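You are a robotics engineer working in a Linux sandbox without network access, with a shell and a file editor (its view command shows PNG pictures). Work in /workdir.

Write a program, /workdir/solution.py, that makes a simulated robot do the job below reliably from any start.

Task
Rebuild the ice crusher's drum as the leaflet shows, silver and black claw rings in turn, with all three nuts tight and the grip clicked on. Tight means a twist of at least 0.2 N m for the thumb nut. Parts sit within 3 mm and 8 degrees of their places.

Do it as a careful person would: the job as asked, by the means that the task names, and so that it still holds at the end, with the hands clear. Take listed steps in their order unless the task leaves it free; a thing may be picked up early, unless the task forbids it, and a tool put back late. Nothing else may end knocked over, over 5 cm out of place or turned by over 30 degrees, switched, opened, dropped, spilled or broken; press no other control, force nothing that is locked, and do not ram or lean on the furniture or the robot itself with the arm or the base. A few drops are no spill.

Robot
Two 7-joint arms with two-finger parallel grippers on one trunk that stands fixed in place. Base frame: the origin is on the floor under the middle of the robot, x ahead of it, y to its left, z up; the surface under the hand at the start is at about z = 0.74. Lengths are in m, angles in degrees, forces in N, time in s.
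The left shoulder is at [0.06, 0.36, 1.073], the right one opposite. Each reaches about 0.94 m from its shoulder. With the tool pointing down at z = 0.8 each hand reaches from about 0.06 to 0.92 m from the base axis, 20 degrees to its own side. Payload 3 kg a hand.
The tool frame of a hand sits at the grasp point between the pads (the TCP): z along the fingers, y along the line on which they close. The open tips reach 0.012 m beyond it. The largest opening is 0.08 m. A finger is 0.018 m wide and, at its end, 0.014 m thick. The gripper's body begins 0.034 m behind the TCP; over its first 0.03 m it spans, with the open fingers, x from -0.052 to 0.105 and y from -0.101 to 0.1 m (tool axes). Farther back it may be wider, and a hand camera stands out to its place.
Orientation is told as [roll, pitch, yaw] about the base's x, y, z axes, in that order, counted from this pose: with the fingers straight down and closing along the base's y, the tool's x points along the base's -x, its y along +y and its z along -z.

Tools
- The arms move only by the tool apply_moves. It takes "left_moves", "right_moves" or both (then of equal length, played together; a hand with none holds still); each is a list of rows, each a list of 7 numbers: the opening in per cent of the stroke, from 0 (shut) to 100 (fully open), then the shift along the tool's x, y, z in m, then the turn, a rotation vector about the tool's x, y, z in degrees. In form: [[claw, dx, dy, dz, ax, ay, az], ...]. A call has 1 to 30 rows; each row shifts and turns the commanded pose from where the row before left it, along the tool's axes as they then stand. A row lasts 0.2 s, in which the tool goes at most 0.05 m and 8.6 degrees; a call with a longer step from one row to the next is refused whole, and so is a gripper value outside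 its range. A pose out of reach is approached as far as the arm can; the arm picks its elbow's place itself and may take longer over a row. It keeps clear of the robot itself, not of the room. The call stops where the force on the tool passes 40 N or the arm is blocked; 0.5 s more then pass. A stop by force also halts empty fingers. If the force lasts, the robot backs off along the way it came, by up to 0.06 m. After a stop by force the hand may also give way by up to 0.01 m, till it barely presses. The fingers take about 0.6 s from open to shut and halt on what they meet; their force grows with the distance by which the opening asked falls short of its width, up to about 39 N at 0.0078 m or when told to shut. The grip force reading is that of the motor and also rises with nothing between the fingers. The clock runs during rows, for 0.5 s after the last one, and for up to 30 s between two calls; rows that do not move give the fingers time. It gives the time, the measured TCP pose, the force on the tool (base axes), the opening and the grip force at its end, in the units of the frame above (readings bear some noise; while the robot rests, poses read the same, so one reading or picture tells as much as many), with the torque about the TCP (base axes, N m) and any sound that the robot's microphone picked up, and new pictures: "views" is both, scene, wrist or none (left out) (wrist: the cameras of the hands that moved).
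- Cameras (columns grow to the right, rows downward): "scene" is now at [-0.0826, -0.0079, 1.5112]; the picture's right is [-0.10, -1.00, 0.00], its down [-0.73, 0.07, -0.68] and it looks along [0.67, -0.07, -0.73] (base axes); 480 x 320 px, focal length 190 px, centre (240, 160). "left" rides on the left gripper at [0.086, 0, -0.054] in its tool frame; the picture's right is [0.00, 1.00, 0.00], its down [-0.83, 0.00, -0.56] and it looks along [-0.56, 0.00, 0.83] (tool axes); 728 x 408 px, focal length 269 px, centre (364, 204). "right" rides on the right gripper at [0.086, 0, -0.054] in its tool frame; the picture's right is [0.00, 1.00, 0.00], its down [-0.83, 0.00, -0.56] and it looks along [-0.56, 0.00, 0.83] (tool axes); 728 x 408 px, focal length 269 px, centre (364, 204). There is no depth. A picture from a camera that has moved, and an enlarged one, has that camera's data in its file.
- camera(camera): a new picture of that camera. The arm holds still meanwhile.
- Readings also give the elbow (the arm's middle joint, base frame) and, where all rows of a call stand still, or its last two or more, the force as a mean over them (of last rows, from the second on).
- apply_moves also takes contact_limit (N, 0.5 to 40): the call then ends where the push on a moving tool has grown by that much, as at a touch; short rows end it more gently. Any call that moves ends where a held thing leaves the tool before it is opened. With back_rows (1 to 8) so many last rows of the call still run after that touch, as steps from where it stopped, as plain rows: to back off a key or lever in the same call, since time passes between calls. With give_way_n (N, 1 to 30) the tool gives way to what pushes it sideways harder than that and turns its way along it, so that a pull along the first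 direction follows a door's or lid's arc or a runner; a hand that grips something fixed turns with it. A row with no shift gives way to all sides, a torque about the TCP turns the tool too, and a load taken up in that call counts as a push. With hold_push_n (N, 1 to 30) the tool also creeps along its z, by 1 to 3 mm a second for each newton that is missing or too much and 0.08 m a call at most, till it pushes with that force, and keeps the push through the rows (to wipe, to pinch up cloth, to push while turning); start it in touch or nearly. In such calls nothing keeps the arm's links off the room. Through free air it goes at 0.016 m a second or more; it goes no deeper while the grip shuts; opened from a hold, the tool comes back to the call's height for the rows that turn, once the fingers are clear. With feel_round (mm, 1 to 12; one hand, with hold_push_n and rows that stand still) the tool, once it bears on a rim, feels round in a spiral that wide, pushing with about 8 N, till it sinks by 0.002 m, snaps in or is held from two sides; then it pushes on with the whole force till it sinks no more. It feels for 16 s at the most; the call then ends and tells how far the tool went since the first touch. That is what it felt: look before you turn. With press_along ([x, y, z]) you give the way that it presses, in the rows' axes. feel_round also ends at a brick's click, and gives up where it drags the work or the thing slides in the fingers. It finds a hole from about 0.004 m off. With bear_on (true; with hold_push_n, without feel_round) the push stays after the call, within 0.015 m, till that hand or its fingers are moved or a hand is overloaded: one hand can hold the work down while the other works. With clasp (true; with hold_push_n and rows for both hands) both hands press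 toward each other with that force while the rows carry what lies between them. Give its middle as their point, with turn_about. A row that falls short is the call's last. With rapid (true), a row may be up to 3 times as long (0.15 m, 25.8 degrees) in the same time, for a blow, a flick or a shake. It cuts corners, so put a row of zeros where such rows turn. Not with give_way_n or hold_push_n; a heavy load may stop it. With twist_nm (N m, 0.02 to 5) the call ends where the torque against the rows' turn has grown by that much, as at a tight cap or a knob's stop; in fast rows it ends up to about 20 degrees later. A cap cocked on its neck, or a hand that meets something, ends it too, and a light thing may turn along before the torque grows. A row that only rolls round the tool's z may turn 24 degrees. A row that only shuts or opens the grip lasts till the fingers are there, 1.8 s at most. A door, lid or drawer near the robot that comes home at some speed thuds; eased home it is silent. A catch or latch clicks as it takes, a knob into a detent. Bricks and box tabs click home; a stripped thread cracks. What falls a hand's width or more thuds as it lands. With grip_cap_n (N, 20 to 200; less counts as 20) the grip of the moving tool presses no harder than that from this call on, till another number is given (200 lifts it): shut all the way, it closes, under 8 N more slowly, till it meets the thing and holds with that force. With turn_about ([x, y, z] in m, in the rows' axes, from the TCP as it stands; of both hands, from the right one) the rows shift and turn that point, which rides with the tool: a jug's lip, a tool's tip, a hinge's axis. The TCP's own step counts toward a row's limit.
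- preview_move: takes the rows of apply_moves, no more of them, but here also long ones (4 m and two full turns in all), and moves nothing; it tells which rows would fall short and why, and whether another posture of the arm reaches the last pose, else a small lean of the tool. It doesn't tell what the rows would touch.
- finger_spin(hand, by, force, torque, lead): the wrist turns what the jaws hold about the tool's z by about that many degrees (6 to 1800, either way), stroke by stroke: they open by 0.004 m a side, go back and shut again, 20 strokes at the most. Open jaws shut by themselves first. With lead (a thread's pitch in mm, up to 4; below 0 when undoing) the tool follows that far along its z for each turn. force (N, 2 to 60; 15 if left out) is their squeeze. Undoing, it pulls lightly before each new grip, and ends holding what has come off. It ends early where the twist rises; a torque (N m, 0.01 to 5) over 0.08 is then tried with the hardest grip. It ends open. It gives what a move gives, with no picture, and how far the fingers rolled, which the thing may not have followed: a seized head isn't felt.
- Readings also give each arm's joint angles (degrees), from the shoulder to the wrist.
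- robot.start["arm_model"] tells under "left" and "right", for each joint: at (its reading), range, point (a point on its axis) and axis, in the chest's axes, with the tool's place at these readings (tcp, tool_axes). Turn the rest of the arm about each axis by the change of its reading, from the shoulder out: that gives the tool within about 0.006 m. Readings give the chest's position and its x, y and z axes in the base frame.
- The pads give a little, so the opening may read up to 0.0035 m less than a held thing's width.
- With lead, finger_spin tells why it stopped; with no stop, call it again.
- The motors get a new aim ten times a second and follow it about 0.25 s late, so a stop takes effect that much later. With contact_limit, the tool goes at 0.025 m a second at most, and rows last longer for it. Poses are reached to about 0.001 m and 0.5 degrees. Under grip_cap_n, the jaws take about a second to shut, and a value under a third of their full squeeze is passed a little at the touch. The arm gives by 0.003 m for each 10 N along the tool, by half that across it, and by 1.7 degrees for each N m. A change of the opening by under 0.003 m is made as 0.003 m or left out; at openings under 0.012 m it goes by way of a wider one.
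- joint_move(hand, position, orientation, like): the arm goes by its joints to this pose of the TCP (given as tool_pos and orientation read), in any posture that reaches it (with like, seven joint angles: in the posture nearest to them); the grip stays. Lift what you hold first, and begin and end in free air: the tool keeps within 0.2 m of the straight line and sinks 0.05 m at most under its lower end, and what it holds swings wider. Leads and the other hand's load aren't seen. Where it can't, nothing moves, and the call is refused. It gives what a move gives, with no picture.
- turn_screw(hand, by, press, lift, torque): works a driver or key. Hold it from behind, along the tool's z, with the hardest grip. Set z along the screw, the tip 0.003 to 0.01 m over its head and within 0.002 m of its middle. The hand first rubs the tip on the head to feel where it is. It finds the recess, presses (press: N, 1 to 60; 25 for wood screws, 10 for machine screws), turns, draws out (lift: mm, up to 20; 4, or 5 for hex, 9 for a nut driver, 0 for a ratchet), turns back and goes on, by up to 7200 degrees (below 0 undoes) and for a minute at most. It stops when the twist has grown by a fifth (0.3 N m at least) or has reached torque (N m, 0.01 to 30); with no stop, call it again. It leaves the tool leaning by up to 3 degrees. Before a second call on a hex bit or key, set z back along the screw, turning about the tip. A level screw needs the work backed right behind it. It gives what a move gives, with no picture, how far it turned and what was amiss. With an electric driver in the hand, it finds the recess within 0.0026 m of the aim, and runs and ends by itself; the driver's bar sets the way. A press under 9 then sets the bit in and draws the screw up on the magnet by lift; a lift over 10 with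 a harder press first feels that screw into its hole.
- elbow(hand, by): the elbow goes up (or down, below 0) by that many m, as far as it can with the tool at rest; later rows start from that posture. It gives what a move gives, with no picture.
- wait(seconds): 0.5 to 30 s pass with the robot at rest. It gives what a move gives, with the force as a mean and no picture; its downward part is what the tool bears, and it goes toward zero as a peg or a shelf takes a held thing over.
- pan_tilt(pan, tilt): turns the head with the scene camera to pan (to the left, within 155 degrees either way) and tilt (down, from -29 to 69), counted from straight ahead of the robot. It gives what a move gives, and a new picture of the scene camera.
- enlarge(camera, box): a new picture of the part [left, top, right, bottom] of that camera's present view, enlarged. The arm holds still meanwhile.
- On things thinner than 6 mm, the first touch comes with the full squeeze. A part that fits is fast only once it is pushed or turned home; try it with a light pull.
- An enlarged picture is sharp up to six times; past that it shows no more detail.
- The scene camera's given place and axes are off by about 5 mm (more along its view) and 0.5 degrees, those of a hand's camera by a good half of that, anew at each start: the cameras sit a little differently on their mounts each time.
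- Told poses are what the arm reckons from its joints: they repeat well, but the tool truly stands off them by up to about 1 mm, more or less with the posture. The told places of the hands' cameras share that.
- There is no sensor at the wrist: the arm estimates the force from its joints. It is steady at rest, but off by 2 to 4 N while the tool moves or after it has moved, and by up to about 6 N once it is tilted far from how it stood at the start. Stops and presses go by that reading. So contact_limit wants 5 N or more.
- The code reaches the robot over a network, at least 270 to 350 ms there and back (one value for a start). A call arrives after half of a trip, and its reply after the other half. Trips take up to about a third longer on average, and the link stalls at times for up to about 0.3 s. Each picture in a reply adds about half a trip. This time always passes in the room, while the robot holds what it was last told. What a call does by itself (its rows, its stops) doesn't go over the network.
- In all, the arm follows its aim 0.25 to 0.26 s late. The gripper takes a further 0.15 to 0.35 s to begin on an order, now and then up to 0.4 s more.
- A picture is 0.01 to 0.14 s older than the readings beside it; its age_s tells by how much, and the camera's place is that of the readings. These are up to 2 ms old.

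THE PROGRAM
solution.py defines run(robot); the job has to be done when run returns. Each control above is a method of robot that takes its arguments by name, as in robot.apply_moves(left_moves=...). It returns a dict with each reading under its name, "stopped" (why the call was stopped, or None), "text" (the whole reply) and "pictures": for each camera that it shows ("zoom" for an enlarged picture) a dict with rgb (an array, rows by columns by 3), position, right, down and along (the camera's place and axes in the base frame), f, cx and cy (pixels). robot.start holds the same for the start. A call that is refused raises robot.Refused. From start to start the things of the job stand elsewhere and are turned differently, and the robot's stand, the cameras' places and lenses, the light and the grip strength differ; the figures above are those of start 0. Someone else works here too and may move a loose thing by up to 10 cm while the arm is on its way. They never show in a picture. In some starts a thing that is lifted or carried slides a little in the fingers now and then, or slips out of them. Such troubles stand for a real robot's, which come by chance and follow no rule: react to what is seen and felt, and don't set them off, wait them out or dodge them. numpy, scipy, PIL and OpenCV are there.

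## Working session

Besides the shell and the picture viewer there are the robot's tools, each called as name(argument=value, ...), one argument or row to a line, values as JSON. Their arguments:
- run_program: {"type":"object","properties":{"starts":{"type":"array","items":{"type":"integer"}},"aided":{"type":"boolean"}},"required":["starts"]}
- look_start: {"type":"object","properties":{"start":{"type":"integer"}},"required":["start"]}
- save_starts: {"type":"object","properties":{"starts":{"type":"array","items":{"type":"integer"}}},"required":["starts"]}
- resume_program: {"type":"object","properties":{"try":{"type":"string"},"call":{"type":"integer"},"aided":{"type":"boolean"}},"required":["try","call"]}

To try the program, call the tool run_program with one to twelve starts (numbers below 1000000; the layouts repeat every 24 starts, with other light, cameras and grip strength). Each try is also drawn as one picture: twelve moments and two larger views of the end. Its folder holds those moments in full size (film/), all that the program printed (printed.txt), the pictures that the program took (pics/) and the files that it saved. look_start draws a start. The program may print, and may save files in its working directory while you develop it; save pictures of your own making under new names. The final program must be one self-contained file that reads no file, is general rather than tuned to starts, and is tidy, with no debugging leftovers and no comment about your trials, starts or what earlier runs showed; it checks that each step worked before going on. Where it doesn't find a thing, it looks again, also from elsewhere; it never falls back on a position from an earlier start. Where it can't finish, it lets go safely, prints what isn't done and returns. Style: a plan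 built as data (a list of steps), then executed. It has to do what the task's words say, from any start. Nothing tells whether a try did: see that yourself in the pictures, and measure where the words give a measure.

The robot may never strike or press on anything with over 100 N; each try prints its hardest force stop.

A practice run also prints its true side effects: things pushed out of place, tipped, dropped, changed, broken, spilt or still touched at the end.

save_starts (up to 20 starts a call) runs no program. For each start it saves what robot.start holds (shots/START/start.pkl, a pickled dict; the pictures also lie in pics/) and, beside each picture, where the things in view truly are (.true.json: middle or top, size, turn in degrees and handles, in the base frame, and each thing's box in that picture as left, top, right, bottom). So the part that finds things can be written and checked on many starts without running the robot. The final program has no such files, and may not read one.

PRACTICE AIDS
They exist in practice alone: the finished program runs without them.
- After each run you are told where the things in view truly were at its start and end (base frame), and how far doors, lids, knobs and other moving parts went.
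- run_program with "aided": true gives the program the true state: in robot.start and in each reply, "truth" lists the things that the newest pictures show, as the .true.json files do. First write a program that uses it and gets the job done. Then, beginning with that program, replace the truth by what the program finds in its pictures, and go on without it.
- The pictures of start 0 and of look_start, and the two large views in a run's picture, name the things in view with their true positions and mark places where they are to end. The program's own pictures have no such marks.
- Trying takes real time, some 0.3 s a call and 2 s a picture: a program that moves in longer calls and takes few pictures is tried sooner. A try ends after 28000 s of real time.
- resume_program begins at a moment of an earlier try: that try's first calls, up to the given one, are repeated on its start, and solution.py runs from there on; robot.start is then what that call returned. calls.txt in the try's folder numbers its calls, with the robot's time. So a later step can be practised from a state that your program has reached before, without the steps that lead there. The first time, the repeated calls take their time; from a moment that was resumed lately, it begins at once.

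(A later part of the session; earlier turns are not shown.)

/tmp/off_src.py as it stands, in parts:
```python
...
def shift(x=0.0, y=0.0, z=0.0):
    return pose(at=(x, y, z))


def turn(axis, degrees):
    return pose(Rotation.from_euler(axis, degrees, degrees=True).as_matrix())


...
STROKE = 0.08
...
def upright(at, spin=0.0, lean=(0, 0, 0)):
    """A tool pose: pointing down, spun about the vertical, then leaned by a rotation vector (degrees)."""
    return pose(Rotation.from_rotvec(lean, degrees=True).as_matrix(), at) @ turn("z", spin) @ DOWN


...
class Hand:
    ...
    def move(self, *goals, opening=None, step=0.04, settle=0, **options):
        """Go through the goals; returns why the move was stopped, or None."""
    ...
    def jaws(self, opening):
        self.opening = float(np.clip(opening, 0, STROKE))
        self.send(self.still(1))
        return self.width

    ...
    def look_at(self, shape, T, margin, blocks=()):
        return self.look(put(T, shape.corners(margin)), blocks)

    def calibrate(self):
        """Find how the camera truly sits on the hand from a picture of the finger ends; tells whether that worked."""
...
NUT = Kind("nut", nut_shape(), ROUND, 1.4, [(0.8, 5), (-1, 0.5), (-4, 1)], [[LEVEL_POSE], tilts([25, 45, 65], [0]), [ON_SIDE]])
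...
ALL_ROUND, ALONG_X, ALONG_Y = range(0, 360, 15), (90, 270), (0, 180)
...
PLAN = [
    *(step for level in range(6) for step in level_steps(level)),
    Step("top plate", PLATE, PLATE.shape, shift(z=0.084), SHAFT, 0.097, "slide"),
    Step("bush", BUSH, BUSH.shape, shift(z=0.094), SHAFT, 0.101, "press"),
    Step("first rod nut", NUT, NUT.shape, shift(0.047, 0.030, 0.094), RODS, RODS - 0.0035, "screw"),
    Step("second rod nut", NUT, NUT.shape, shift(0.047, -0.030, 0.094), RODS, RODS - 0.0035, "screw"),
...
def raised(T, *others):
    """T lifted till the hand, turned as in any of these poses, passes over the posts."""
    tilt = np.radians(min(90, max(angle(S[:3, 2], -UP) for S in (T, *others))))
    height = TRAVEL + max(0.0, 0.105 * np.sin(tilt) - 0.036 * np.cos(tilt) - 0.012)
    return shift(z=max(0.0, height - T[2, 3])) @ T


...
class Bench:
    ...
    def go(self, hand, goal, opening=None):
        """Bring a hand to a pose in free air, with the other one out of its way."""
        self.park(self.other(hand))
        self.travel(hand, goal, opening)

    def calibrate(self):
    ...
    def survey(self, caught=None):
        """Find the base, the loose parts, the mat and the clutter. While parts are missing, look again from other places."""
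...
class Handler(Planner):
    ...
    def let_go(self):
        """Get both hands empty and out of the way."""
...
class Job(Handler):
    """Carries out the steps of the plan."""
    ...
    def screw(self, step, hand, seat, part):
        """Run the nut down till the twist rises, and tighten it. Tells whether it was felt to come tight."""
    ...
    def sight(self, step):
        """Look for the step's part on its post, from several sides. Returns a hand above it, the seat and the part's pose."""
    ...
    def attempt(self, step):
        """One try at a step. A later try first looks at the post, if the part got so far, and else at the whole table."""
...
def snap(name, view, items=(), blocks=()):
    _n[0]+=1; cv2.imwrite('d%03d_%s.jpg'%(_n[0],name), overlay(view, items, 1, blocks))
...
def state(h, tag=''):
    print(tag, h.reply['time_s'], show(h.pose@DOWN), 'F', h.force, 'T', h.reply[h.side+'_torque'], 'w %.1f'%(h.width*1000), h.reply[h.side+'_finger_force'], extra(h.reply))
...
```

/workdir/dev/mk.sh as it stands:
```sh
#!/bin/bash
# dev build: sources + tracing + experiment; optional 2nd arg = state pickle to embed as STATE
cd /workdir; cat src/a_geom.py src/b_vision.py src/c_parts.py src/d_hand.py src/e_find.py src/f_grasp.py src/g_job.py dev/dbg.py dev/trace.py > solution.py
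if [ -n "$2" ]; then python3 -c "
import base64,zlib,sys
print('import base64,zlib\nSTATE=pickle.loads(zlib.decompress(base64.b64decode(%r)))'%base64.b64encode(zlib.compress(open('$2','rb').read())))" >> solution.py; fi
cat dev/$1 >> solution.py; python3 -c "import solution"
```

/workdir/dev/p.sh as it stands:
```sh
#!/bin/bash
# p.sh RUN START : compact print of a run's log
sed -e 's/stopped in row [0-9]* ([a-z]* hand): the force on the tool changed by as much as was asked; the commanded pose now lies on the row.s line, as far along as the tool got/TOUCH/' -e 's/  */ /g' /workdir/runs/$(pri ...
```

```bash
cd /workdir/dev; cat > rc.sh <<'E'
#!/bin/bash
# rc.sh exp.py START : dev build for resuming a clean run; exp gets fresh(robot, done, (x, y, yaw)) -> Job
cd /workdir; python3 - <<P
import pickle
s=pickle.load(open('shots/$2/start.pkl','rb'))
pickle.dump({'arm_model':s['arm_model'],'chest position':s['chest position'],'pictures':{k:dict(f=p['f'],cx=p['cx'],cy=p['cy'],rgb=p['rgb']*0) for k,p in s['pictures'].items()}},open('/tmp/st0.pkl','wb'))
P
cat dev/fresh.py dev/$1 > dev/_tmp.py; dev/mk.sh _tmp.py /tmp/st0.pkl
E
chmod +x rc.sh; cat > fresh.py <<'E'
def fresh(robot,done,at):
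    class R:
        def __getattr__(s,n): return getattr(robot,n)
    r=R(); r.start={**robot.wait(seconds=0.5),**STATE}
    job=Job(r); job.base=shift(at[0],at[1],0.7655)@turn('z',at[2]); job.done=PLAN[:done]
    for h in job.hands:
        h.opening=min(h.width,STROKE); h.move(raised(h.aim))
    job.calibrate(); return job
def truth(robot,*names):
    return [(x['name'],x['centre'],x['yaw']) for x in robot.camera(camera='scene').get('truth',[]) if any(n in x['name'] for n in names)]
E
cat > x2.py <<'E'
def run(robot):
    job=fresh(robot,18,(0.7075,-0.035,-90.3))
    job.survey()
    try: job.attempt(PLAN[18])
    except Trouble as t: print('TROUBLE',t); [state(h) for h in job.hands]
    job.let_go()
    print(truth(robot,'crank'))
    hand=job.hands[1]; step=PLAN[17]
    def nutpic(n):
        hand,seat,part=job.sight(step); snap(n,hand.look_at(NUT.shape,seat,0.01)); return hand,seat,part
    nutpic('before')
    tool=min((job.base@upright((-0.08,0,0.132),a) for a in ALONG_Y),key=hand.effort)
    job.go(hand,shift(z=0.05)@tool,0.055); hand.move(tool,contact_limit=8,step=0.01,settle=1); state(hand,'down')
    hand.jaws(0); state(hand,'shut'); print(truth(robot,'crank'))
    hand.jaws(0.04); hand.move(shift(z=0.05)@tool); print(truth(robot,'crank'))
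    hand,seat,part=nutpic('after')
    print(job.screw(step,hand,seat,part)); print(truth(robot,'crank'))
    nutpic('again')
E
./rc.sh x2.py 14
```

```text
(no output)
```

resume_program(
  try="031_start14",
  call=419,
  aided=true,
)

```text
start 14: the program ran to its end; ended at 1614 s after 151 calls; force stops 0; side effects: none; picture: runs/034_start14/film.png
truly, at the start (base frame, m): silver claw ring middle [0.55, 0.227, 0.759], turned -4.0 degrees; comb piece middle [0.562, -0.259, 0.759], turned -87.0 degrees; black claw ring middle [0.668, 0.155, 0.759], turned -73.0 degrees; comb piece middle [0.559, -0.38, 0.759], turned 88.0 degrees; silver claw ring middle [0.822, 0.259, 0.758], turned -87.0 degrees; comb piece middle [0.661, -0.258, 0.759], turned 123.0 degrees; black claw ring middle [0.565, 0.105, 0.759], turned -173.0 degrees; comb piece middle [0.465, -0.237, 0.747], turned -29.0 degrees; silver claw ring middle [0.77, 0.155, 0.759], turned -22.0 degrees; comb piece middle [0.552, -0.166, 0.759], turned -7.0 degrees; black claw ring middle [0.674, 0.283, 0.759], turned 119.0 degrees; comb piece middle [0.774, -0.331, 0.759], turned -93.0 degrees; top plate middle [0.763, -0.179, 0.757], turned -90.0 degrees; brass bush middle [0.487, -0.331, 0.751], turned 19.0 degrees; crank arm middle [0.505, 0.013, 0.765], turned -7.0 degrees; thumb nut middle [0.68, -0.161, 0.758], turned -89.0 degrees
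truly, at the end (base frame, m): silver claw ring middle [0.708, -0.036, 0.8], turned -31.0 degrees; comb piece middle [0.707, -0.07, 0.786], turned -91.0 degrees; black claw ring middle [0.707, -0.035, 0.786], turned -91.0 degrees; comb piece middle [0.707, -0.071, 0.814], turned -90.0 degrees; silver claw ring middle [0.708, -0.036, 0.828], turned -151.0 degrees; comb piece middle [0.707, -0.071, 0.8], turned -91.0 degrees; black claw ring middle [0.707, -0.035, 0.814], turned -151.0 degrees; comb piece middle [0.707, -0.071, 0.842], turned -91.0 degrees; silver claw ring middle [0.707, -0.035, 0.773], turned -31.0 degrees; comb piece middle [0.707, -0.071, 0.828], turned -91.0 degrees; black claw ring middle [0.708, -0.035, 0.842], turned -31.0 degrees; comb piece middle [0.707, -0.071, 0.772], turned -91.0 degrees; top plate middle [0.707, -0.053, 0.854], turned -91.0 degrees; brass bush middle [0.708, -0.035, 0.861], turned 32.0 degrees; crank arm middle [0.709, 0.004, 0.887], turned -92.0 degrees; thumb nut middle [0.737, -0.083, 0.865], turned 141.0 degrees
  -13.3   15.7 -204.8] False
   ! elbow l 1488s 0.518 [-135.1   43.   139.2  160.2   -8.    15.3 -208.5] False
   ! elbow l 1490s 0.542 [-117.4   40.7  125.2  143.8  -21.7   22.6 -197.9] False
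   ! elbow l 1492s 0.512 [-123.7   36.   131.7  144.5   -7.3   21.1 -208.1] False
   ! elbow l 1494s 0.545 [-128.9   45.1  129.5  165.8  -38.5    9.7 -183.8] False
   ! elbow l 1495s 0.516 [-134.3   42.1  138.9  167.6  -16.5    7.1 -199.5] False
   ! elbow l 1497s 0.517 [-134.2   42.1  138.9  167.6  -16.5    7.1 -199.5] False
   ! elbow l 1498s 0.503 [-136.6   41.1  144.   168.    -4.1    6.6 -208.2] False
   ! elbow l 1500s 0.499 [-125.9   35.1  138.1  156.1  -13.    10.1 -197.4] False
   ! elbow l 1501s 0.487 [-128.8   33.9  142.2  156.4   -4.4    9.7 -203.7] False
   ! elbow l 1503s 0.534 [-132.    45.   134.9  159.8  -17.7   16.1 -201.5] False
   ! elbow l 1504s 0.522 [-134.4   43.5  138.1  160.1  -10.5   15.6 -206.7] False
   ! elbow l 1506s 0.547 [-116.5   41.5  124.4  143.7  -23.8   23.  -196.4] False
   ! elbow l 1508s 0.519 [-122.2   37.   130.1  144.4  -10.7   21.3 -205.8] False
   ! elbow l 1510s 0.549 [-128.1   45.6  128.4  165.5  -41.    10.2 -182.1] False
   ! elbow l 1511s 0.525 [-132.8   42.9  135.9  167.2  -23.7    7.6 -194.4] False
  inhand 0.99 [-0.01  0.06  0.    0.66 -0.24  1.44] w 21.1
   ! l 1537s [550.6  84.7 767.3] F [-0.5 -1.9  0.1] w 21.1 TOUCH
1540s set down grip [550.65  77.09 763.    90.    -0.   179.93] tool [550.8  42.2 809.8   0.1  45.  -89.8]
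[('crank arm', [0.713, 0.003, 0.887], -98.0)]
  base 0.89 [706.64 -35.68 765.49  -0.11   0.06 -90.51]
  check 0.71 [-0.08 -0.1  -0.88  0.09  0.39  1.3 ]
down 1559.9 [708.   44.  897.8   0.    0.1  89.4] F [0.4 3.4 2. ] T [-0.19, 0.05, 0.11] w 55.0 0.0 []
shut 1561.8 [708.   44.  898.    0.    0.1  89.4] F [0.3 3.9 2. ] T [-0.27, -0.03, 0.08] w 7.0 45.2 []
[('crank arm', [0.707, 0.004, 0.888], -90.0)]
[('crank arm', [0.707, 0.004, 0.887], -90.0)]
  base 0.83 [706.77 -35.67 765.69   0.05   0.06 -90.67]
  check 0.76 [-0.09  0.35 -1.43  0.26  0.17 -2.62]
   spin 1591s [706.4 -36.4 903.9] [-0.17, -0.09, 0.12] fingers rolled: 0.0 strokes: 2 stopped: the twist at the wrist rose to the torque asked for
   spin 1609s [706.1 -36.4 905.8] [-0.11, -0.01, 0.07] fingers rolled: 58.0 strokes: 2 stopped: the twist at the wrist rose to the torque asked for
True
[('crank arm', [0.709, 0.004, 0.887], -92.0)]
  base 0.76 [706.84 -35.6  765.81   0.11   0.02 -90.81]
  check 0.79 [-0.01 -0.03 -0.93  0.06  0.18  1.82]
```

```bash
cd /workdir; dev/p.sh 34 14 230 | head -42; cd runs/034_start14; python3 -c "
import cv2,numpy as np,glob
ims=[cv2.resize(cv2.imread(glob.glob('d*_%s.jpg'%f)[0]),(640,359)) for f in ['before','after','again']]
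cv2.imwrite('/tmp/m.png',np.vstack([np.hstack(ims[:2]),np.hstack([ims[2],ims[2]*0])]))"
```

```text
mount left [-2.18 0.74 -4.44 -0.07 -0.09 -0.15] 0.83
mount right [ 0.26 -0.43 2.63 -0. 0.09 0.07] 0.81
survey 1384s [707.5 -35. 765.5 0. 0. -90.3] 1 of 1 dark []
1417s grip: left over at [763. 87. 774.] spin -126 [-12. 9.] in part [-3. 11. 20.] lean 90 skew 0 w 40 open 52 crowd 1.3 
 inspect 0.99 [ 746.64 96.85 762.86 -90.19 1.13 -128.24] 
1424s grip: left over at [753. 92. 767.] spin 142 [-28. -35.] in part [0. 4. 8.] lean 135 skew 0 w 22 open 34 crowd 0.0 
 inspect 0.88 [745.95 95.96 763.25 89.78 -1. 51.91] 
 inhand 1.00 [ 0.79 0.95 0.07 0.41 -0.01 0.15] w 21.1
 ! elbow l 1462s 0.537 [-117.5 40. 127. 154.3 -37.3 13.3 -179.6] False
 ! elbow l 1464s 0.483 [-129.8 33.5 143.7 156.5 -1.3 9.6 -205.9] False
 ! elbow l 1466s 0.530 [-132.9 44.4 136.1 160.1 -15.2 15.7 -203.3] False
 ! elbow l 1467s 0.520 [-134.8 43.3 138.7 160.3 -9.4 15.3 -207.5] False
 ! elbow l 1469s 0.542 [-117.4 40.7 125.2 143.8 -21.6 22.7 -198. ] False
 ! elbow l 1470s 0.512 [-123.8 36. 131.7 144.4 -7.2 21.1 -208.3] False
 ! elbow l 1472s 0.546 [-128.8 45.2 129.2 165.8 -39. 9.7 -183.6] False
 ! elbow l 1474s 0.517 [-134.3 42.2 139. 167.6 -16.5 7.1 -199.5] False
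TROUBLE the left arm finds no way round
 1473.9 [ 470.2 250. 1080.3 0. 45.3 141.6] F [ 0.4 0.9 -0.4] T [-0.02, -0.02, 0.02] w 21.1 45.5 ['left hand out of reach, approached as far as the arm can: row 1']
 1459.2 [ 520.5 -220.5 1120.6 67.8 -0.3 0.4] F [1.2 2.5 1.1] T [-0.52, 0.09, 0.36] w 80.0 0.1 []
 ! elbow l 1484s 0.515 [-122.4 37.1 133.2 155.5 -24.1 11.1 -189.2] False
 ! elbow l 1485s 0.479 [-130.8 33.2 145.1 156.4 1.6 9.7 -208. ] False
 ! elbow l 1487s 0.527 [-133.5 44. 136.8 160.1 -13.3 15.7 -204.8] False
 ! elbow l 1488s 0.518 [-135.1 43. 139.2 160.2 -8. 15.3 -208.5] False
 ! elbow l 1490s 0.542 [-117.4 40.7 125.2 143.8 -21.7 22.6 -197.9] False
 ! elbow l 1492s 0.512 [-123.7 36. 131.7 144.5 -7.3 21.1 -208.1] False
 ! elbow l 1494s 0.545 [-128.9 45.1 129.5 165.8 -38.5 9.7 -183.8] False
 ! elbow l 1495s 0.516 [-134.3 42.1 138.9 167.6 -16.5 7.1 -199.5] False
 ! elbow l 1497s 0.517 [-134.2 42.1 138.9 167.6 -16.5 7.1 -199.5] False
 ! elbow l 1498s 0.503 [-136.6 41.1 144. 168. -4.1 6.6 -208.2] False
 ! elbow l 1500s 0.499 [-125.9 35.1 138.1 156.1 -13. 10.1 -197.4] False
 ! elbow l 1501s 0.487 [-128.8 33.9 142.2 156.4 -4.4 9.7 -203.7] False
 ! elbow l 1503s 0.534 [-132. 45. 134.9 159.8 -17.7 16.1 -201.5] False
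 ! elbow l 1504s 0.522 [-134.4 43.5 138.1 160.1 -10.5 15.6 -206.7] False
 ! elbow l 1506s 0.547 [-116.5 41.5 124.4 143.7 -23.8 23. -196.4] False
 ! elbow l 1508s 0.519 [-122.2 37. 130.1 144.4 -10.7 21.3 -205.8] False
 ! elbow l 1510s 0.549 [-128.1 45.6 128.4 165.5 -41. 10.2 -182.1] False
 ! elbow l 1511s 0.525 [-132.8 42.9 135.9 167.2 -23.7 7.6 -194.4] False
 inhand 0.99 [-0.01 0.06 0. 0.66 -0.24 1.44] w 21.1
 ! l 1537s [550.6 84.7 767.3] F [-0.5 -1.9 0.1] w 21.1 TOUCH
1540s set down grip [550.65 77.09 763. 90. -0. 179.93] tool [550.8 42.2 809.8 0.1 45. -89.8]
[('crank arm', [0.713, 0.003, 0.887], -98.0)]
 base 0.89 [706.64 -35.68 765.49 -0.11 0.06 -90.51]
```

View /tmp/m.png

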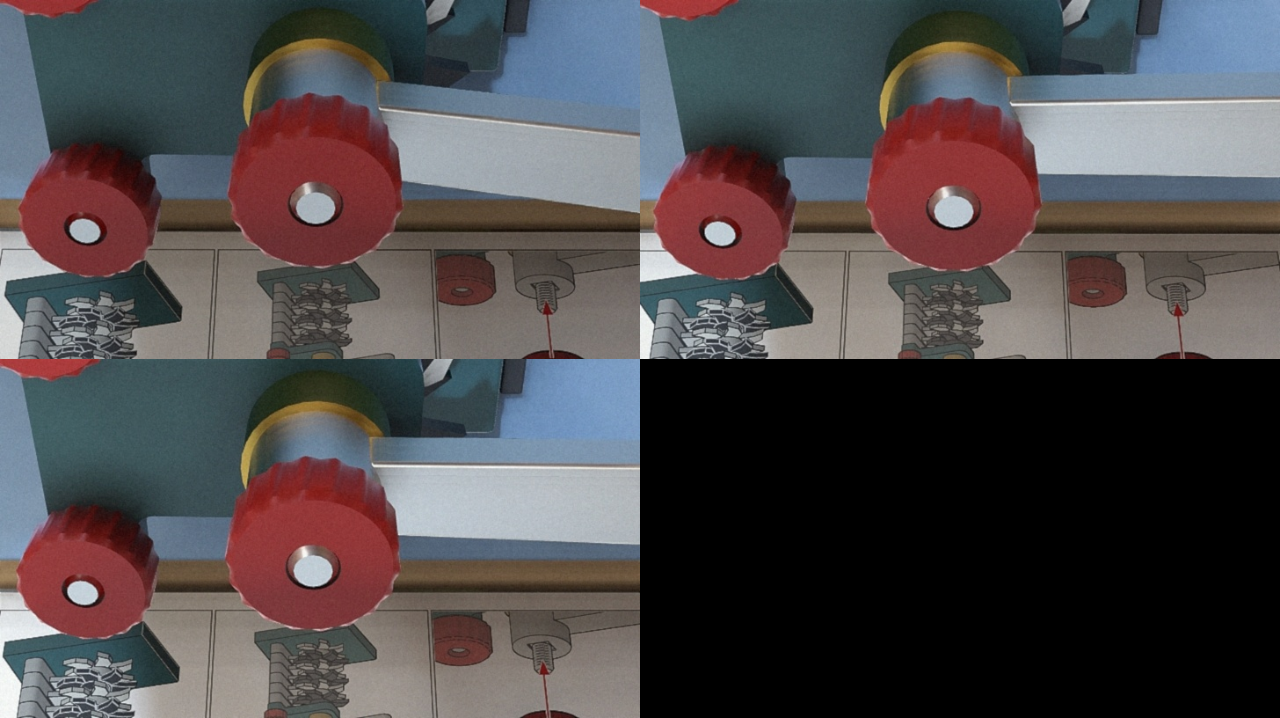

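```bash
cd /workdir && wc -l src/* && cat src/a_geom.py src/d_hand.py
```

```text
   225 src/a_geom.py
   173 src/b_vision.py
    71 src/c_parts.py
    51 src/c_parts_dev.py
   289 src/d_hand.py
   365 src/e_find.py
    99 src/f_grasp.py
   853 src/g_job.py
    13 src/h_run.py
  2139 total
"""Rebuilds the ice crusher's drum.

The hands' cameras survey the table, and models of the parts are fitted to the edges in the pictures.
PLAN lists the steps. For each, a grasp is chosen, the part is measured in the fingers, threaded on its post
and slid, pressed or screwed home, and then it is looked for on its seat. A step that fails is tried again.
"""
import heapq
import re
from collections import Counter
from contextlib import suppress
from copy import copy
from functools import cached_property, lru_cache
from itertools import islice, product
from typing import NamedTuple

import cv2
import numpy as np
from scipy.optimize import least_squares
from scipy.sparse.csgraph import connected_components
from scipy.spatial import cKDTree
from scipy.spatial.transform import Rotation

MM = 0.001
SHARP = np.cos(np.radians(22))
UP = np.array([0.0, 0.0, 1.0])


# ---------------------------------------------------------------- poses

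def unit(v):
    v = np.asarray(v, float)
    return v / np.maximum(np.linalg.norm(v, axis=-1, keepdims=True), 1e-12)


def pose(rot=None, at=(0, 0, 0)):
    T = np.eye(4)
    if rot is not None:
        T[:3, :3] = rot
    T[:3, 3] = at
    return T


def shift(x=0.0, y=0.0, z=0.0):
    return pose(at=(x, y, z))


def turn(axis, degrees):
    return pose(Rotation.from_euler(axis, degrees, degrees=True).as_matrix())


def about(at, T):
    return shift(*at) @ T @ shift(*np.negative(at))


def inv(T):
    return pose(T[:3, :3].T, -T[:3, :3].T @ T[:3, 3])


def put(T, points):
    return np.asarray(points, float) @ T[:3, :3].T + T[:3, 3]


def rotvec(R):
    return Rotation.from_matrix(R[:3, :3]).as_rotvec()


def nudged(T, step):
    """T shifted by step[:3] and turned by step[3:] about its own origin, in the outer axes."""
    return pose(Rotation.from_rotvec(step[3:6]).as_matrix() @ T[:3, :3], T[:3, 3] + step[:3])


def gap(T, S):
    """The step that takes S to T."""
    return np.r_[T[:3, 3] - S[:3, 3], rotvec(T[:3, :3] @ S[:3, :3].T)]


def apart(T, S):
    """Distance in m and angle in degrees between two poses."""
    step = gap(T, S)
    return np.linalg.norm(step[:3]), np.degrees(np.linalg.norm(step[3:]))


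def angle(a, b):
    return np.degrees(np.arccos(np.clip(unit(a) @ unit(b), -1, 1)))


def heading(v):
    return np.degrees(np.arctan2(v[1], v[0]))


def wrap(degrees, period=360.0):
    return (degrees + period / 2) % period - period / 2


def scattered(points, count):
    """Indices of so many points, spread as far apart as can be."""
    chosen, distance = [], np.linalg.norm(points - points.mean(0), axis=1)
    for _ in range(count):
        chosen.append(distance.argmax())
        distance = np.minimum(distance, np.linalg.norm(points - points[chosen[-1]], axis=1))
    return np.array(chosen)


def spread(shift_mm, tilt, spin=None, rise_mm=None):
    """Standard deviations of a pose, from mm and degrees."""
    rise_mm = shift_mm if rise_mm is None else rise_mm
    spin = tilt if spin is None else spin
    return np.r_[np.array([shift_mm, shift_mm, rise_mm]) * MM, np.radians([tilt, tilt, spin])]


# ---------------------------------------------------------------- shapes (drawn in mm)

def ngon(radius, sides=40, phase=0.0, at=(0, 0)):
    a = np.radians(phase + np.arange(sides) * 360.0 / sides)
    return np.c_[np.cos(a), np.sin(a)] * radius + at


def rounded(corners):
    """Outline through corners (x, y, radius), counter-clockwise."""
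    corners, points = np.array(corners, float), []
    for before, here, after in zip(np.roll(corners, 1, 0), corners, np.roll(corners, -1, 0)):
        a, b, radius = unit(before[:2] - here[:2]), unit(after[:2] - here[:2]), here[2]
        if radius == 0:
            points.append(here[:2])
            continue
        half = np.arccos(a @ b) / 2
        centre = here[:2] + unit(a + b) * radius / np.sin(half)
        first, last = (heading(here[:2] + d * radius / np.tan(half) - centre) for d in (a, b))
        arc = np.radians(first + np.linspace(0, 1, 8) * wrap(last - first))
        points += list(centre + radius * np.c_[np.cos(arc), np.sin(arc)])
    return np.array(points)


def box(x0, x1, y0, y1, radius=0):
    return rounded([(x1, y0, radius), (x1, y1, radius), (x0, y1, radius), (x0, y0, radius)])


def prism(outline, z0, z1):
    return [(z0, np.array(outline, float)), (z1, np.array(outline, float))]


def lathe(profile, sides=40, phase=0.0, at=(0, 0)):
    return [(z, ngon(radius, sides, phase, at)) for z, radius in profile]


class Shape:
    """A rigid part: lofted solids less lofted holes. It knows its edges and what it fills."""

    def __init__(self, solids, holes=(), cell=0.4, spacing=0.8, blank=()):
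        self.cell = cell * MM
        corners = np.vstack([np.c_[o, np.full(len(o), z)] for s in [*solids, *blank] for z, o in s]) * MM
        self.low, self.high = corners.min(0), corners.max(0)
        self.middle = (self.low + self.high) / 2
        self.radius = np.linalg.norm(corners - self.middle, axis=1).max()
        self.origin = self.low - 2 * self.cell
        self.grid = np.zeros(np.ceil((self.high - self.origin) / self.cell).astype(int)[::-1] + 3, np.uint8)
        for lofts, value in ((solids, 1), (blank, 1), (holes, 0)):
            for loft in lofts:
                self._paint(loft, value)
        rows = np.vstack([self._edges(s, 1, spacing) for s in solids] + [self._edges(h, -1, spacing) for h in holes])
        points, normals = rows[:, :3] * MM, rows[:, 6:12].reshape(-1, 2, 3)
        outside = ~self.fills(points + unit(normals.sum(1)) * 1.8 * self.cell)
        rows = rows[outside]
        self.points, self.tangents = rows[:, :3] * MM, rows[:, 3:6]
        self.sides = rows[:, 6:12].reshape(-1, 2, 3)
        self.sharp = (self.sides[:, 0] * self.sides[:, 1]).sum(1) < SHARP
        self.core = self.grid
        for axis in range(3):
            self.core = self.core & np.roll(self.core, 1, axis) & np.roll(self.core, -1, axis)
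        stride = max(1, round(2.0 / cell))
        self.bulk = np.argwhere(self.core[::stride, ::stride, ::stride])[:, ::-1] * stride * self.cell + self.origin

    def _paint(self, loft, value):
        for k in range(len(self.grid)):
            z = (self.origin[2] + k * self.cell) / MM
            for (z0, a), (z1, b) in zip(loft, loft[1:]):
                if z0 <= z <= z1 and z1 > z0:
                    outline = ((a + (b - a) * (z - z0) / (z1 - z0)) * MM - self.origin[:2]) / self.cell
                    cv2.fillPoly(self.grid[k], [np.round(outline * 16).astype(np.int32)], value, shift=4)

    @staticmethod
    def _edges(loft, sign, spacing):
        """Rows of point, tangent and the normals of the two faces that meet there."""
        levels = np.array([np.c_[o, np.full(len(o), z)] for z, o in loft])
        ahead = np.roll(levels, -1, 1)
        faces = sign * unit(np.cross(ahead[:-1] - levels[:-1], levels[1:] - levels[:-1]))
        cap = np.broadcast_to(UP, levels[:1].shape)
        bands = np.concatenate([-cap, faces, cap])
        starts, ends, left, right = (np.vstack([a.reshape(-1, 3), b.reshape(-1, 3)]) for a, b in (
            (levels, levels[:-1]), (ahead, levels[1:]), (bands[:-1], faces), (bands[1:], np.roll(faces, 1, 1))))
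        counts = np.maximum(1, np.round(np.linalg.norm(ends - starts, axis=1) / spacing)).astype(int)
        edge = np.repeat(np.arange(len(counts)), counts)
        along = np.concatenate([(np.arange(n) + 0.5) / n for n in counts])[:, None]
        run = (ends - starts)[edge]
        rows = np.c_[starts[edge] + along * run, unit(run), left[edge], right[edge]]
        return rows if sign > 0 else rows[(left * right).sum(1)[edge] < SHARP]

    def corners(self, margin):
        return np.stack(np.meshgrid(*zip(self.low - margin, self.high + margin)), -1).reshape(-1, 3)

    def fills(self, points, grid=None):
        grid = self.grid if grid is None else grid
        index = np.rint((points - self.origin) / self.cell).astype(np.int32)
        index = np.clip(index, 0, np.array(grid.shape[::-1]) - 1)
        return grid[index[..., 2], index[..., 1], index[..., 0]] > 0

    def hides(self, points, eye):
        """Which of the points this shape hides from the eye; all in its own frame."""
        rays = unit(eye - points)
        safe = np.where(np.abs(rays) < 1e-9, 1e-9, rays)
        a, b = (self.low - points) / safe, (self.high - points) / safe
        near, far = np.maximum(np.minimum(a, b).max(1), self.cell), np.maximum(a, b).min(1)
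        hidden, hit = np.zeros(len(points), bool), far > near
        if hit.any():
            steps = int(min(110, (far - near)[hit].max() / self.cell / 1.5 + 2))
            depth = near[hit, None] + (far - near)[hit, None] * np.linspace(0, 1, steps)
            hidden[hit] = self.fills(points[hit, None] + rays[hit, None] * depth[..., None], self.core).any(1)
        return hidden

    def outline(self, eye):
        """Indices of the edge points that show from the eye."""
        facing = (self.sides * unit(eye - self.points)[:, None]).sum(2)
        front = facing > 0
        shown = np.flatnonzero((front[:, 0] != front[:, 1]) | (self.sharp & front.all(1)))
        return shown[~self.hides(self.points[shown] + unit(self.sides[shown].sum(1)) * self.cell / 2, eye)]


# ---------------------------------------------------------------- a hand

DOWN = pose(np.diag([-1.0, 1.0, -1.0]))
CAMERA_IN_TOOL = pose(Rotation.from_matrix([[0, -0.8268, -0.5625], [1, 0, 0], [0, -0.5625, 0.8268]]).as_matrix(),
                      (0.086, 0, -0.054))
STROKE = 0.08
WRIST, REACH = 0.21, 0.808      # how far the wrist is behind the TCP, and how far it gets from the shoulder
FELL_SHORT = "it fell short"
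EASY_JOINTS, EASY_SPANS = np.array([(0, 15, 0, 100, 0, 90, -45), (120, 90, 40, 65, 150, 70, 150)])


class Trouble(Exception):
    """A step did not go as it should."""


class Refusal(Trouble):
    """The robot did not take a call."""


def upright(at, spin=0.0, lean=(0, 0, 0)):
    """A tool pose: pointing down, spun about the vertical, then leaned by a rotation vector (degrees)."""
    return pose(Rotation.from_rotvec(lean, degrees=True).as_matrix(), at) @ turn("z", spin) @ DOWN


def spin_and_lean(T):
    axis = np.cross(-UP, T[:3, 2])
    lean = unit(axis) * angle(-UP, T[:3, 2])
    level = Rotation.from_rotvec(-lean, degrees=True).as_matrix() @ T[:3, :3]
    return heading(-level[:, 0]), lean


BODY = np.array([(-22, 22, -101, 101, -64, -34), (-32, 32, -104, 104, -130, -64), (-53, -22, -16, 16, -90, -44),
                 (22, 69, -22, 22, -110, -50), (69, 105, -22, 22, -110, -36), (-50, 50, -50, 50, -230, -110)]) * MM
FINGER_BOXES = np.array([(-9, 9, 0, 14.5, -6, 9), (-6, 6, 0, 14.5, 9, 12), (-10, 10, 7, 21, -14, -5),
                         (-11, 11, 10, 27, -36, -14)]) * MM
FINGER_END = np.array(list(product((-9, 9), (0, 14.5), (3, 11)))) * MM


def hand_boxes(opening):
    """The hand as boxes in its tool frame, each a lower and an upper corner."""
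    finger = FINGER_BOXES + np.array([0, 0, 1, 1, 0, 0]) * opening / 2
    boxes = np.vstack([BODY, finger, finger[:, [0, 1, 3, 2, 4, 5]] * (1, 1, -1, -1, 1, 1)])
    return boxes[:, ::2], boxes[:, 1::2]


def clearance(tool, opening, points, sweep=0.0, far=0.02):
    """How far the points keep from a hand that has come so far along its axis; below 0 inside it."""
    low, high = hand_boxes(opening)
    low, local, room = low - (0, 0, sweep), put(inv(tool), points), far
    for group in (slice(0, len(BODY)), slice(len(BODY), None)):
        near = local[((local > low[group].min(0) - far) & (local < high[group].max(0) + far)).all(1), None]
        beyond = np.maximum(low[group] - near, near - high[group])
        room = (np.linalg.norm(np.maximum(beyond, 0), axis=2) + np.minimum(beyond.max(2), 0)).min(initial=room)
    return room


def hand_points(opening):
    """Points on the faces of the gripper, in its tool frame."""
    faces = []
    for low, high in zip(*hand_boxes(opening)):
        spacing = 4 * MM if low[2] > -0.04 else 8 * MM
        axes = [np.linspace(a, b, int((b - a) / spacing) + 2) for a, b in zip(low, high)]
        grid = np.stack(np.meshgrid(*axes), -1).reshape(-1, 3)
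        faces.append(grid[((grid == low) | (grid == high)).any(1) & (grid[:, 2] > -0.13)])
    return np.vstack(faces)


class Hand:
    """One arm with its gripper and camera."""

    def __init__(self, robot, side):
        self.robot, self.side = robot, side
        self.sign = 1 if side == "left" else -1
        self.chest, self.model = np.array(robot.start["chest position"]), robot.start["arm_model"][side]
        self.shoulder = self.chest + self.model["point"][0]
        self.rest, self.mount, self.clicked = upright((0.40, 0.42 * self.sign, 1.03)), np.eye(4), False
        self.load = None        # the part last taken, with its pose in the tool's frame
        self.heights = []       # at which this hand's camera has seen the base
        self.offering = False   # whether it points sideways, toward the other hand
        self.read(robot.start)
        self.aim, self.opening = self.pose.copy(), STROKE
        picture = robot.start["pictures"][side]
        self.lens = {name: picture[name] for name in ("f", "cx", "cy")}
        self.frame = np.array(picture["rgb"].shape[1::-1])

    def call(self, control, **arguments):
        try:
            return getattr(self.robot, control)(**arguments)
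        except self.robot.Refused as refusal:
            raise Refusal(f"{control} was refused: {refusal}") from None

    def read(self, reply):
        value = lambda name: reply[f"{self.side}_{name}"]
        self.reply = reply
        self.pose = pose(Rotation.from_euler("xyz", value("orientation"), degrees=True).as_matrix(),
                         value("tool_pos")) @ DOWN
        self.width, self.force = value("grip_width"), np.array(value("ft_force"))
        self.joints = np.array(value("joint angles"))
        self.clicked |= bool(re.search(r"heard:.*(snap|click)", reply["text"]))
        return reply

    @property
    def holding(self):
        return self.opening == 0 and self.width > 4 * MM

    def check_hold(self):
        if not self.holding:
            raise Trouble(f"the {self.load.kind.name} has left the fingers")

    @property
    def carried(self):
        """Where the held part is."""
        return self.pose @ self.load.pose

    @property
    def parked(self):
        return apart(self.aim, self.rest)[0] < 0.02

    def unwound(self, T, bias=0.0):
        """T's spin, counted so that the wrist reaches it without passing its stop."""
        middle = heading(T[:3, 3] - self.shoulder) - 45 * self.sign + bias
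        return middle + wrap(spin_and_lean(T)[0] - middle)

    def strain(self, T):
        """How near the wrist's stop this pose is: 0 in mid range, 1 at the stop."""
        return abs(self.unwound(T) - heading(T[:3, 3] - self.shoulder) + 45 * self.sign) / 164

    def stretch(self, T):
        """How near the end of the arm's reach this pose is: 0 well within it, 1 at the end."""
        return max(0.0, np.linalg.norm(put(T, (0, 0, -WRIST)) - self.shoulder) - REACH + 0.038) / 0.038

    def effort(self, T):
        return self.strain(T) ** 2 + self.stretch(T) ** 2

    def tool_at(self, joints):
        turns = Rotation.from_rotvec(self.model["axis"] * (joints - self.model["at"])[:, None], degrees=True).as_matrix()
        T = shift(*self.chest)
        for point, R in zip(self.model["point"], turns):
            T = T @ pose(R, point - R @ point)
        return T @ pose(np.transpose(self.model["tool_axes"]), self.model["tcp"])

    def posture(self, T):
        """The cost and the joint angles of the easiest way to hold this pose: elbow up, far from the stops."""
        def misfit(joints):
            return np.r_[gap(self.tool_at(joints), T) * np.repeat((200, 40), 3), ((joints - EASY_JOINTS) / EASY_SPANS) ** 2]

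        fits = [least_squares(misfit, EASY_JOINTS + (0, 0, 0, 0, 0, 0, roll), bounds=np.transpose(self.model["range"]),
                              x_scale=30, ftol=1e-3, max_nfev=40) for roll in (-90, 90)]
        best = min(fits, key=lambda fit: fit.cost)
        return best.cost, best.x

    def path(self, goals, step, turn_step):
        """Poses from the present aim through the goals, with lean and spin changing evenly."""
        poses, spin = [self.aim], self.unwound(self.aim, self.sign * (self.joints[6] + 45) / 2)
        for goal in goals:
            distance, degrees = apart(poses[-1], goal)
            first = np.r_[poses[-1][:3, 3], spin, spin_and_lean(poses[-1])[1]]
            spin = self.unwound(goal) if degrees > 30 else spin + wrap(spin_and_lean(goal)[0] - spin)
            change = np.r_[goal[:3, 3], spin, spin_and_lean(goal)[1]] - first
            swing = abs(change[3]) + np.linalg.norm(change[4:])
            for t in np.linspace(0, 1, int(np.ceil(max(distance / step, swing / turn_step) - 1e-6)) + 1)[1:]:
                now = first + t * change
                poses.append(upright(now[:3], now[3], now[4:]))
        return poses

    def rows(self, goals, step, turn_step):
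        poses = self.path(goals, step, turn_step)
        changes = [inv(a) @ b for a, b in zip(poses, poses[1:])] or [np.eye(4)]
        return np.array([[100 * self.opening / STROKE, *T[:3, 3], *np.degrees(rotvec(T))] for T in changes]).tolist()

    def still(self, count):
        return [[100 * self.opening / STROKE] + [0.0] * 6] * count

    def reaches(self, *goals):
        """Whether the arm can follow this path from where it stands."""
        try:
            reply = self.robot.preview_move(**{self.side + "_moves": self.rows(goals, 0.3, 45)[:30]})
        except self.robot.Refused:
            return False
        return "every row is in reach" in reply["text"]

    def send(self, rows, **options):
        for first in range(0, len(rows), 30):
            reply = self.read(self.call("apply_moves", **{self.side + "_moves": rows[first:first + 30]}, **options))
            if reply["stopped"]:
                break
        return reply["stopped"]

    def move(self, *goals, opening=None, step=0.04, settle=0, **options):
        """Go through the goals; returns why the move was stopped, or None."""
        if opening is not None:
            self.opening = float(np.clip(opening, 0, STROKE))
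        for leg in [goals] if options else [goals, goals[-1:]]:
            stopped = self.send(self.rows(leg, step, 8.0) + self.still(settle), **options)
            distance, degrees = apart(self.pose, goals[-1])
            if not stopped and distance < 2.5 * MM and degrees < 2:
                drifted = settle and not options and distance > 1 * MM
                self.aim = nudged(goals[-1], gap(self.pose, goals[-1]) * (0.8 if drifted else 0.25))
                return None
            line = self.path(leg, 0.4 * MM, 1.0) if "row's line" in (stopped or "") else [self.pose]
            self.aim = min(line, key=lambda T: apart(T, self.pose)[0]).copy()
            if stopped:
                return stopped
        return FELL_SHORT

    def sweep(self, *goals, opening=None):
        """A long move through free air, in stages with the elbow lifted after each; returns as move does."""
        poses = self.path(goals, 0.039, 7.8)
        turns = [angle(a[:3, 2], b[:3, 2]) + apart(a, b)[1] / 4 for a, b in zip(poses, poses[1:])]
        stages = np.cumsum([0, *turns]) // 34
        for stage in np.unique(stages):
            stopped = self.move(*np.array(poses)[stages == stage], opening=opening, settle=1)
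            if stopped and stopped != FELL_SHORT:
                break
            self.lift_elbow()
        return stopped

    def swing(self, goal, joints):
        """Go by the joints to this pose, in the posture nearest to these angles; returns as move does."""
        orientation = Rotation.from_matrix((goal @ DOWN)[:3, :3]).as_euler("xyz", degrees=True)
        reply = self.read(self.call("joint_move", hand=self.side, position=goal[:3, 3].tolist(),
                                    orientation=orientation.tolist(), like=joints.tolist()))
        self.aim = self.pose.copy()
        return reply["stopped"]

    def push(self, newtons, *goals, **options):
        """Press straight down with this force, for a moment or while going slowly through the goals."""
        stopped = self.send(self.rows(goals, 1 * MM, 1.0) if goals else self.still(8), hold_push_n=newtons,
                            press_along=(-UP @ self.pose[:3, :3]).tolist(), **options)
        aim, give = goals[-1] if goals else self.aim, (self.force[2] - 3) * 0.8 * MM
        self.aim = self.pose.copy() if stopped else shift(z=self.pose[2, 3] - give - aim[2, 3]) @ aim

    def spin(self, degrees, pitch, torque):
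        """Turn the nut between the fingers along its thread; tells whether the twist ended that."""
        reply = self.read(self.call("finger_spin", hand=self.side, by=degrees, force=40, torque=torque,
                                    lead=float(np.copysign(pitch / MM, degrees))))
        self.aim = self.pose.copy()
        self.opening = 0.0 if reply[self.side + "_finger_force"] > 10 else min(self.width, STROKE)
        return bool(re.search("twist|too hard", reply["stopped"] or ""))

    def lift_elbow(self):
        """Turning the wrist swings the elbow aside, where it could meet a wall or bring the shoulder to its stop."""
        outward = self.sign * (self.reply[self.side + "_elbow"][1] - self.shoulder[1])
        if outward > 0.07 or abs(self.joints[2]) > 25 and angle(self.pose[:3, 2], -UP) < 50:
            self.read(self.call("elbow", hand=self.side, by=0.25))

    def jaws(self, opening):
        self.opening = float(np.clip(opening, 0, STROKE))
        self.send(self.still(1))
        return self.width

    def fingers(self, finger=FINGER, tool=None):
        tool = self.pose if tool is None else tool
        return [(finger, tool @ turn("z", a) @ shift(y=self.width / 2)) for a in (0, 180)]

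    def look(self, points=None, blocks=(), zoom=6.0):
        """A picture from the hand's camera, enlarged as far as it still holds the points."""
        if points is None:
            picture = self.call("camera", camera=self.side)["pictures"][self.side]
        else:
            local = put(inv(self.pose @ CAMERA_IN_TOOL @ self.mount), points)
            pixels = local[:, :2] / np.maximum(local[:, 2:], 0.02) * self.lens["f"] + (self.lens["cx"], self.lens["cy"])
            low, high = np.clip(pixels.min(0), 0, self.frame), np.clip(pixels.max(0), 0, self.frame)
            half = self.frame / 2 * np.clip(((high - low) / self.frame).max(), 1 / zoom, 1)
            centre = np.clip((low + high) / 2, half, self.frame - half)
            corners = [int(round(v)) for v in (*(centre - half), *(centre + half))]
            picture = self.call("enlarge", camera=self.side, box=corners)["pictures"]["zoom"]
        view = View(picture, self.mount)
        view.tool = view.told @ inv(CAMERA_IN_TOOL)
        view.blocks = [*blocks, *self.fingers(tool=view.tool)]
        return view

    def look_at(self, shape, T, margin, blocks=()):
        return self.look(put(T, shape.corners(margin)), blocks)

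    def calibrate(self):
        """Find how the camera truly sits on the hand from a picture of the finger ends; tells whether that worked."""
        pads = pads_shape(self.jaws(0.036))
        self.mount = np.eye(4)
        view = self.look_at(pads, self.pose @ PADS_IN_TOOL, 10 * MM)
        view.camera, view.blocks = CAMERA_IN_TOOL, self.fingers(FINGER_STEM, np.eye(4))
        starts = [aligned(pads, shift(*CAMERA_IN_TOOL[:3, 2] * depth) @ PADS_IN_TOOL, [view], (12, 10, 0), step=0.5)
                  for depth in np.arange(-15, 16, 2.5) * MM]
        fit = max((Fit(pads, start, [view], spread(4, 0.3), (1.5, 0.7, 0.4), prior=PADS_IN_TOOL, most=300)
                   for start in starts), key=lambda f: f.score)
        self.mount = inv(CAMERA_IN_TOOL) @ PADS_IN_TOOL @ inv(fit.pose) @ CAMERA_IN_TOOL
        return fit.score > 0.55
```

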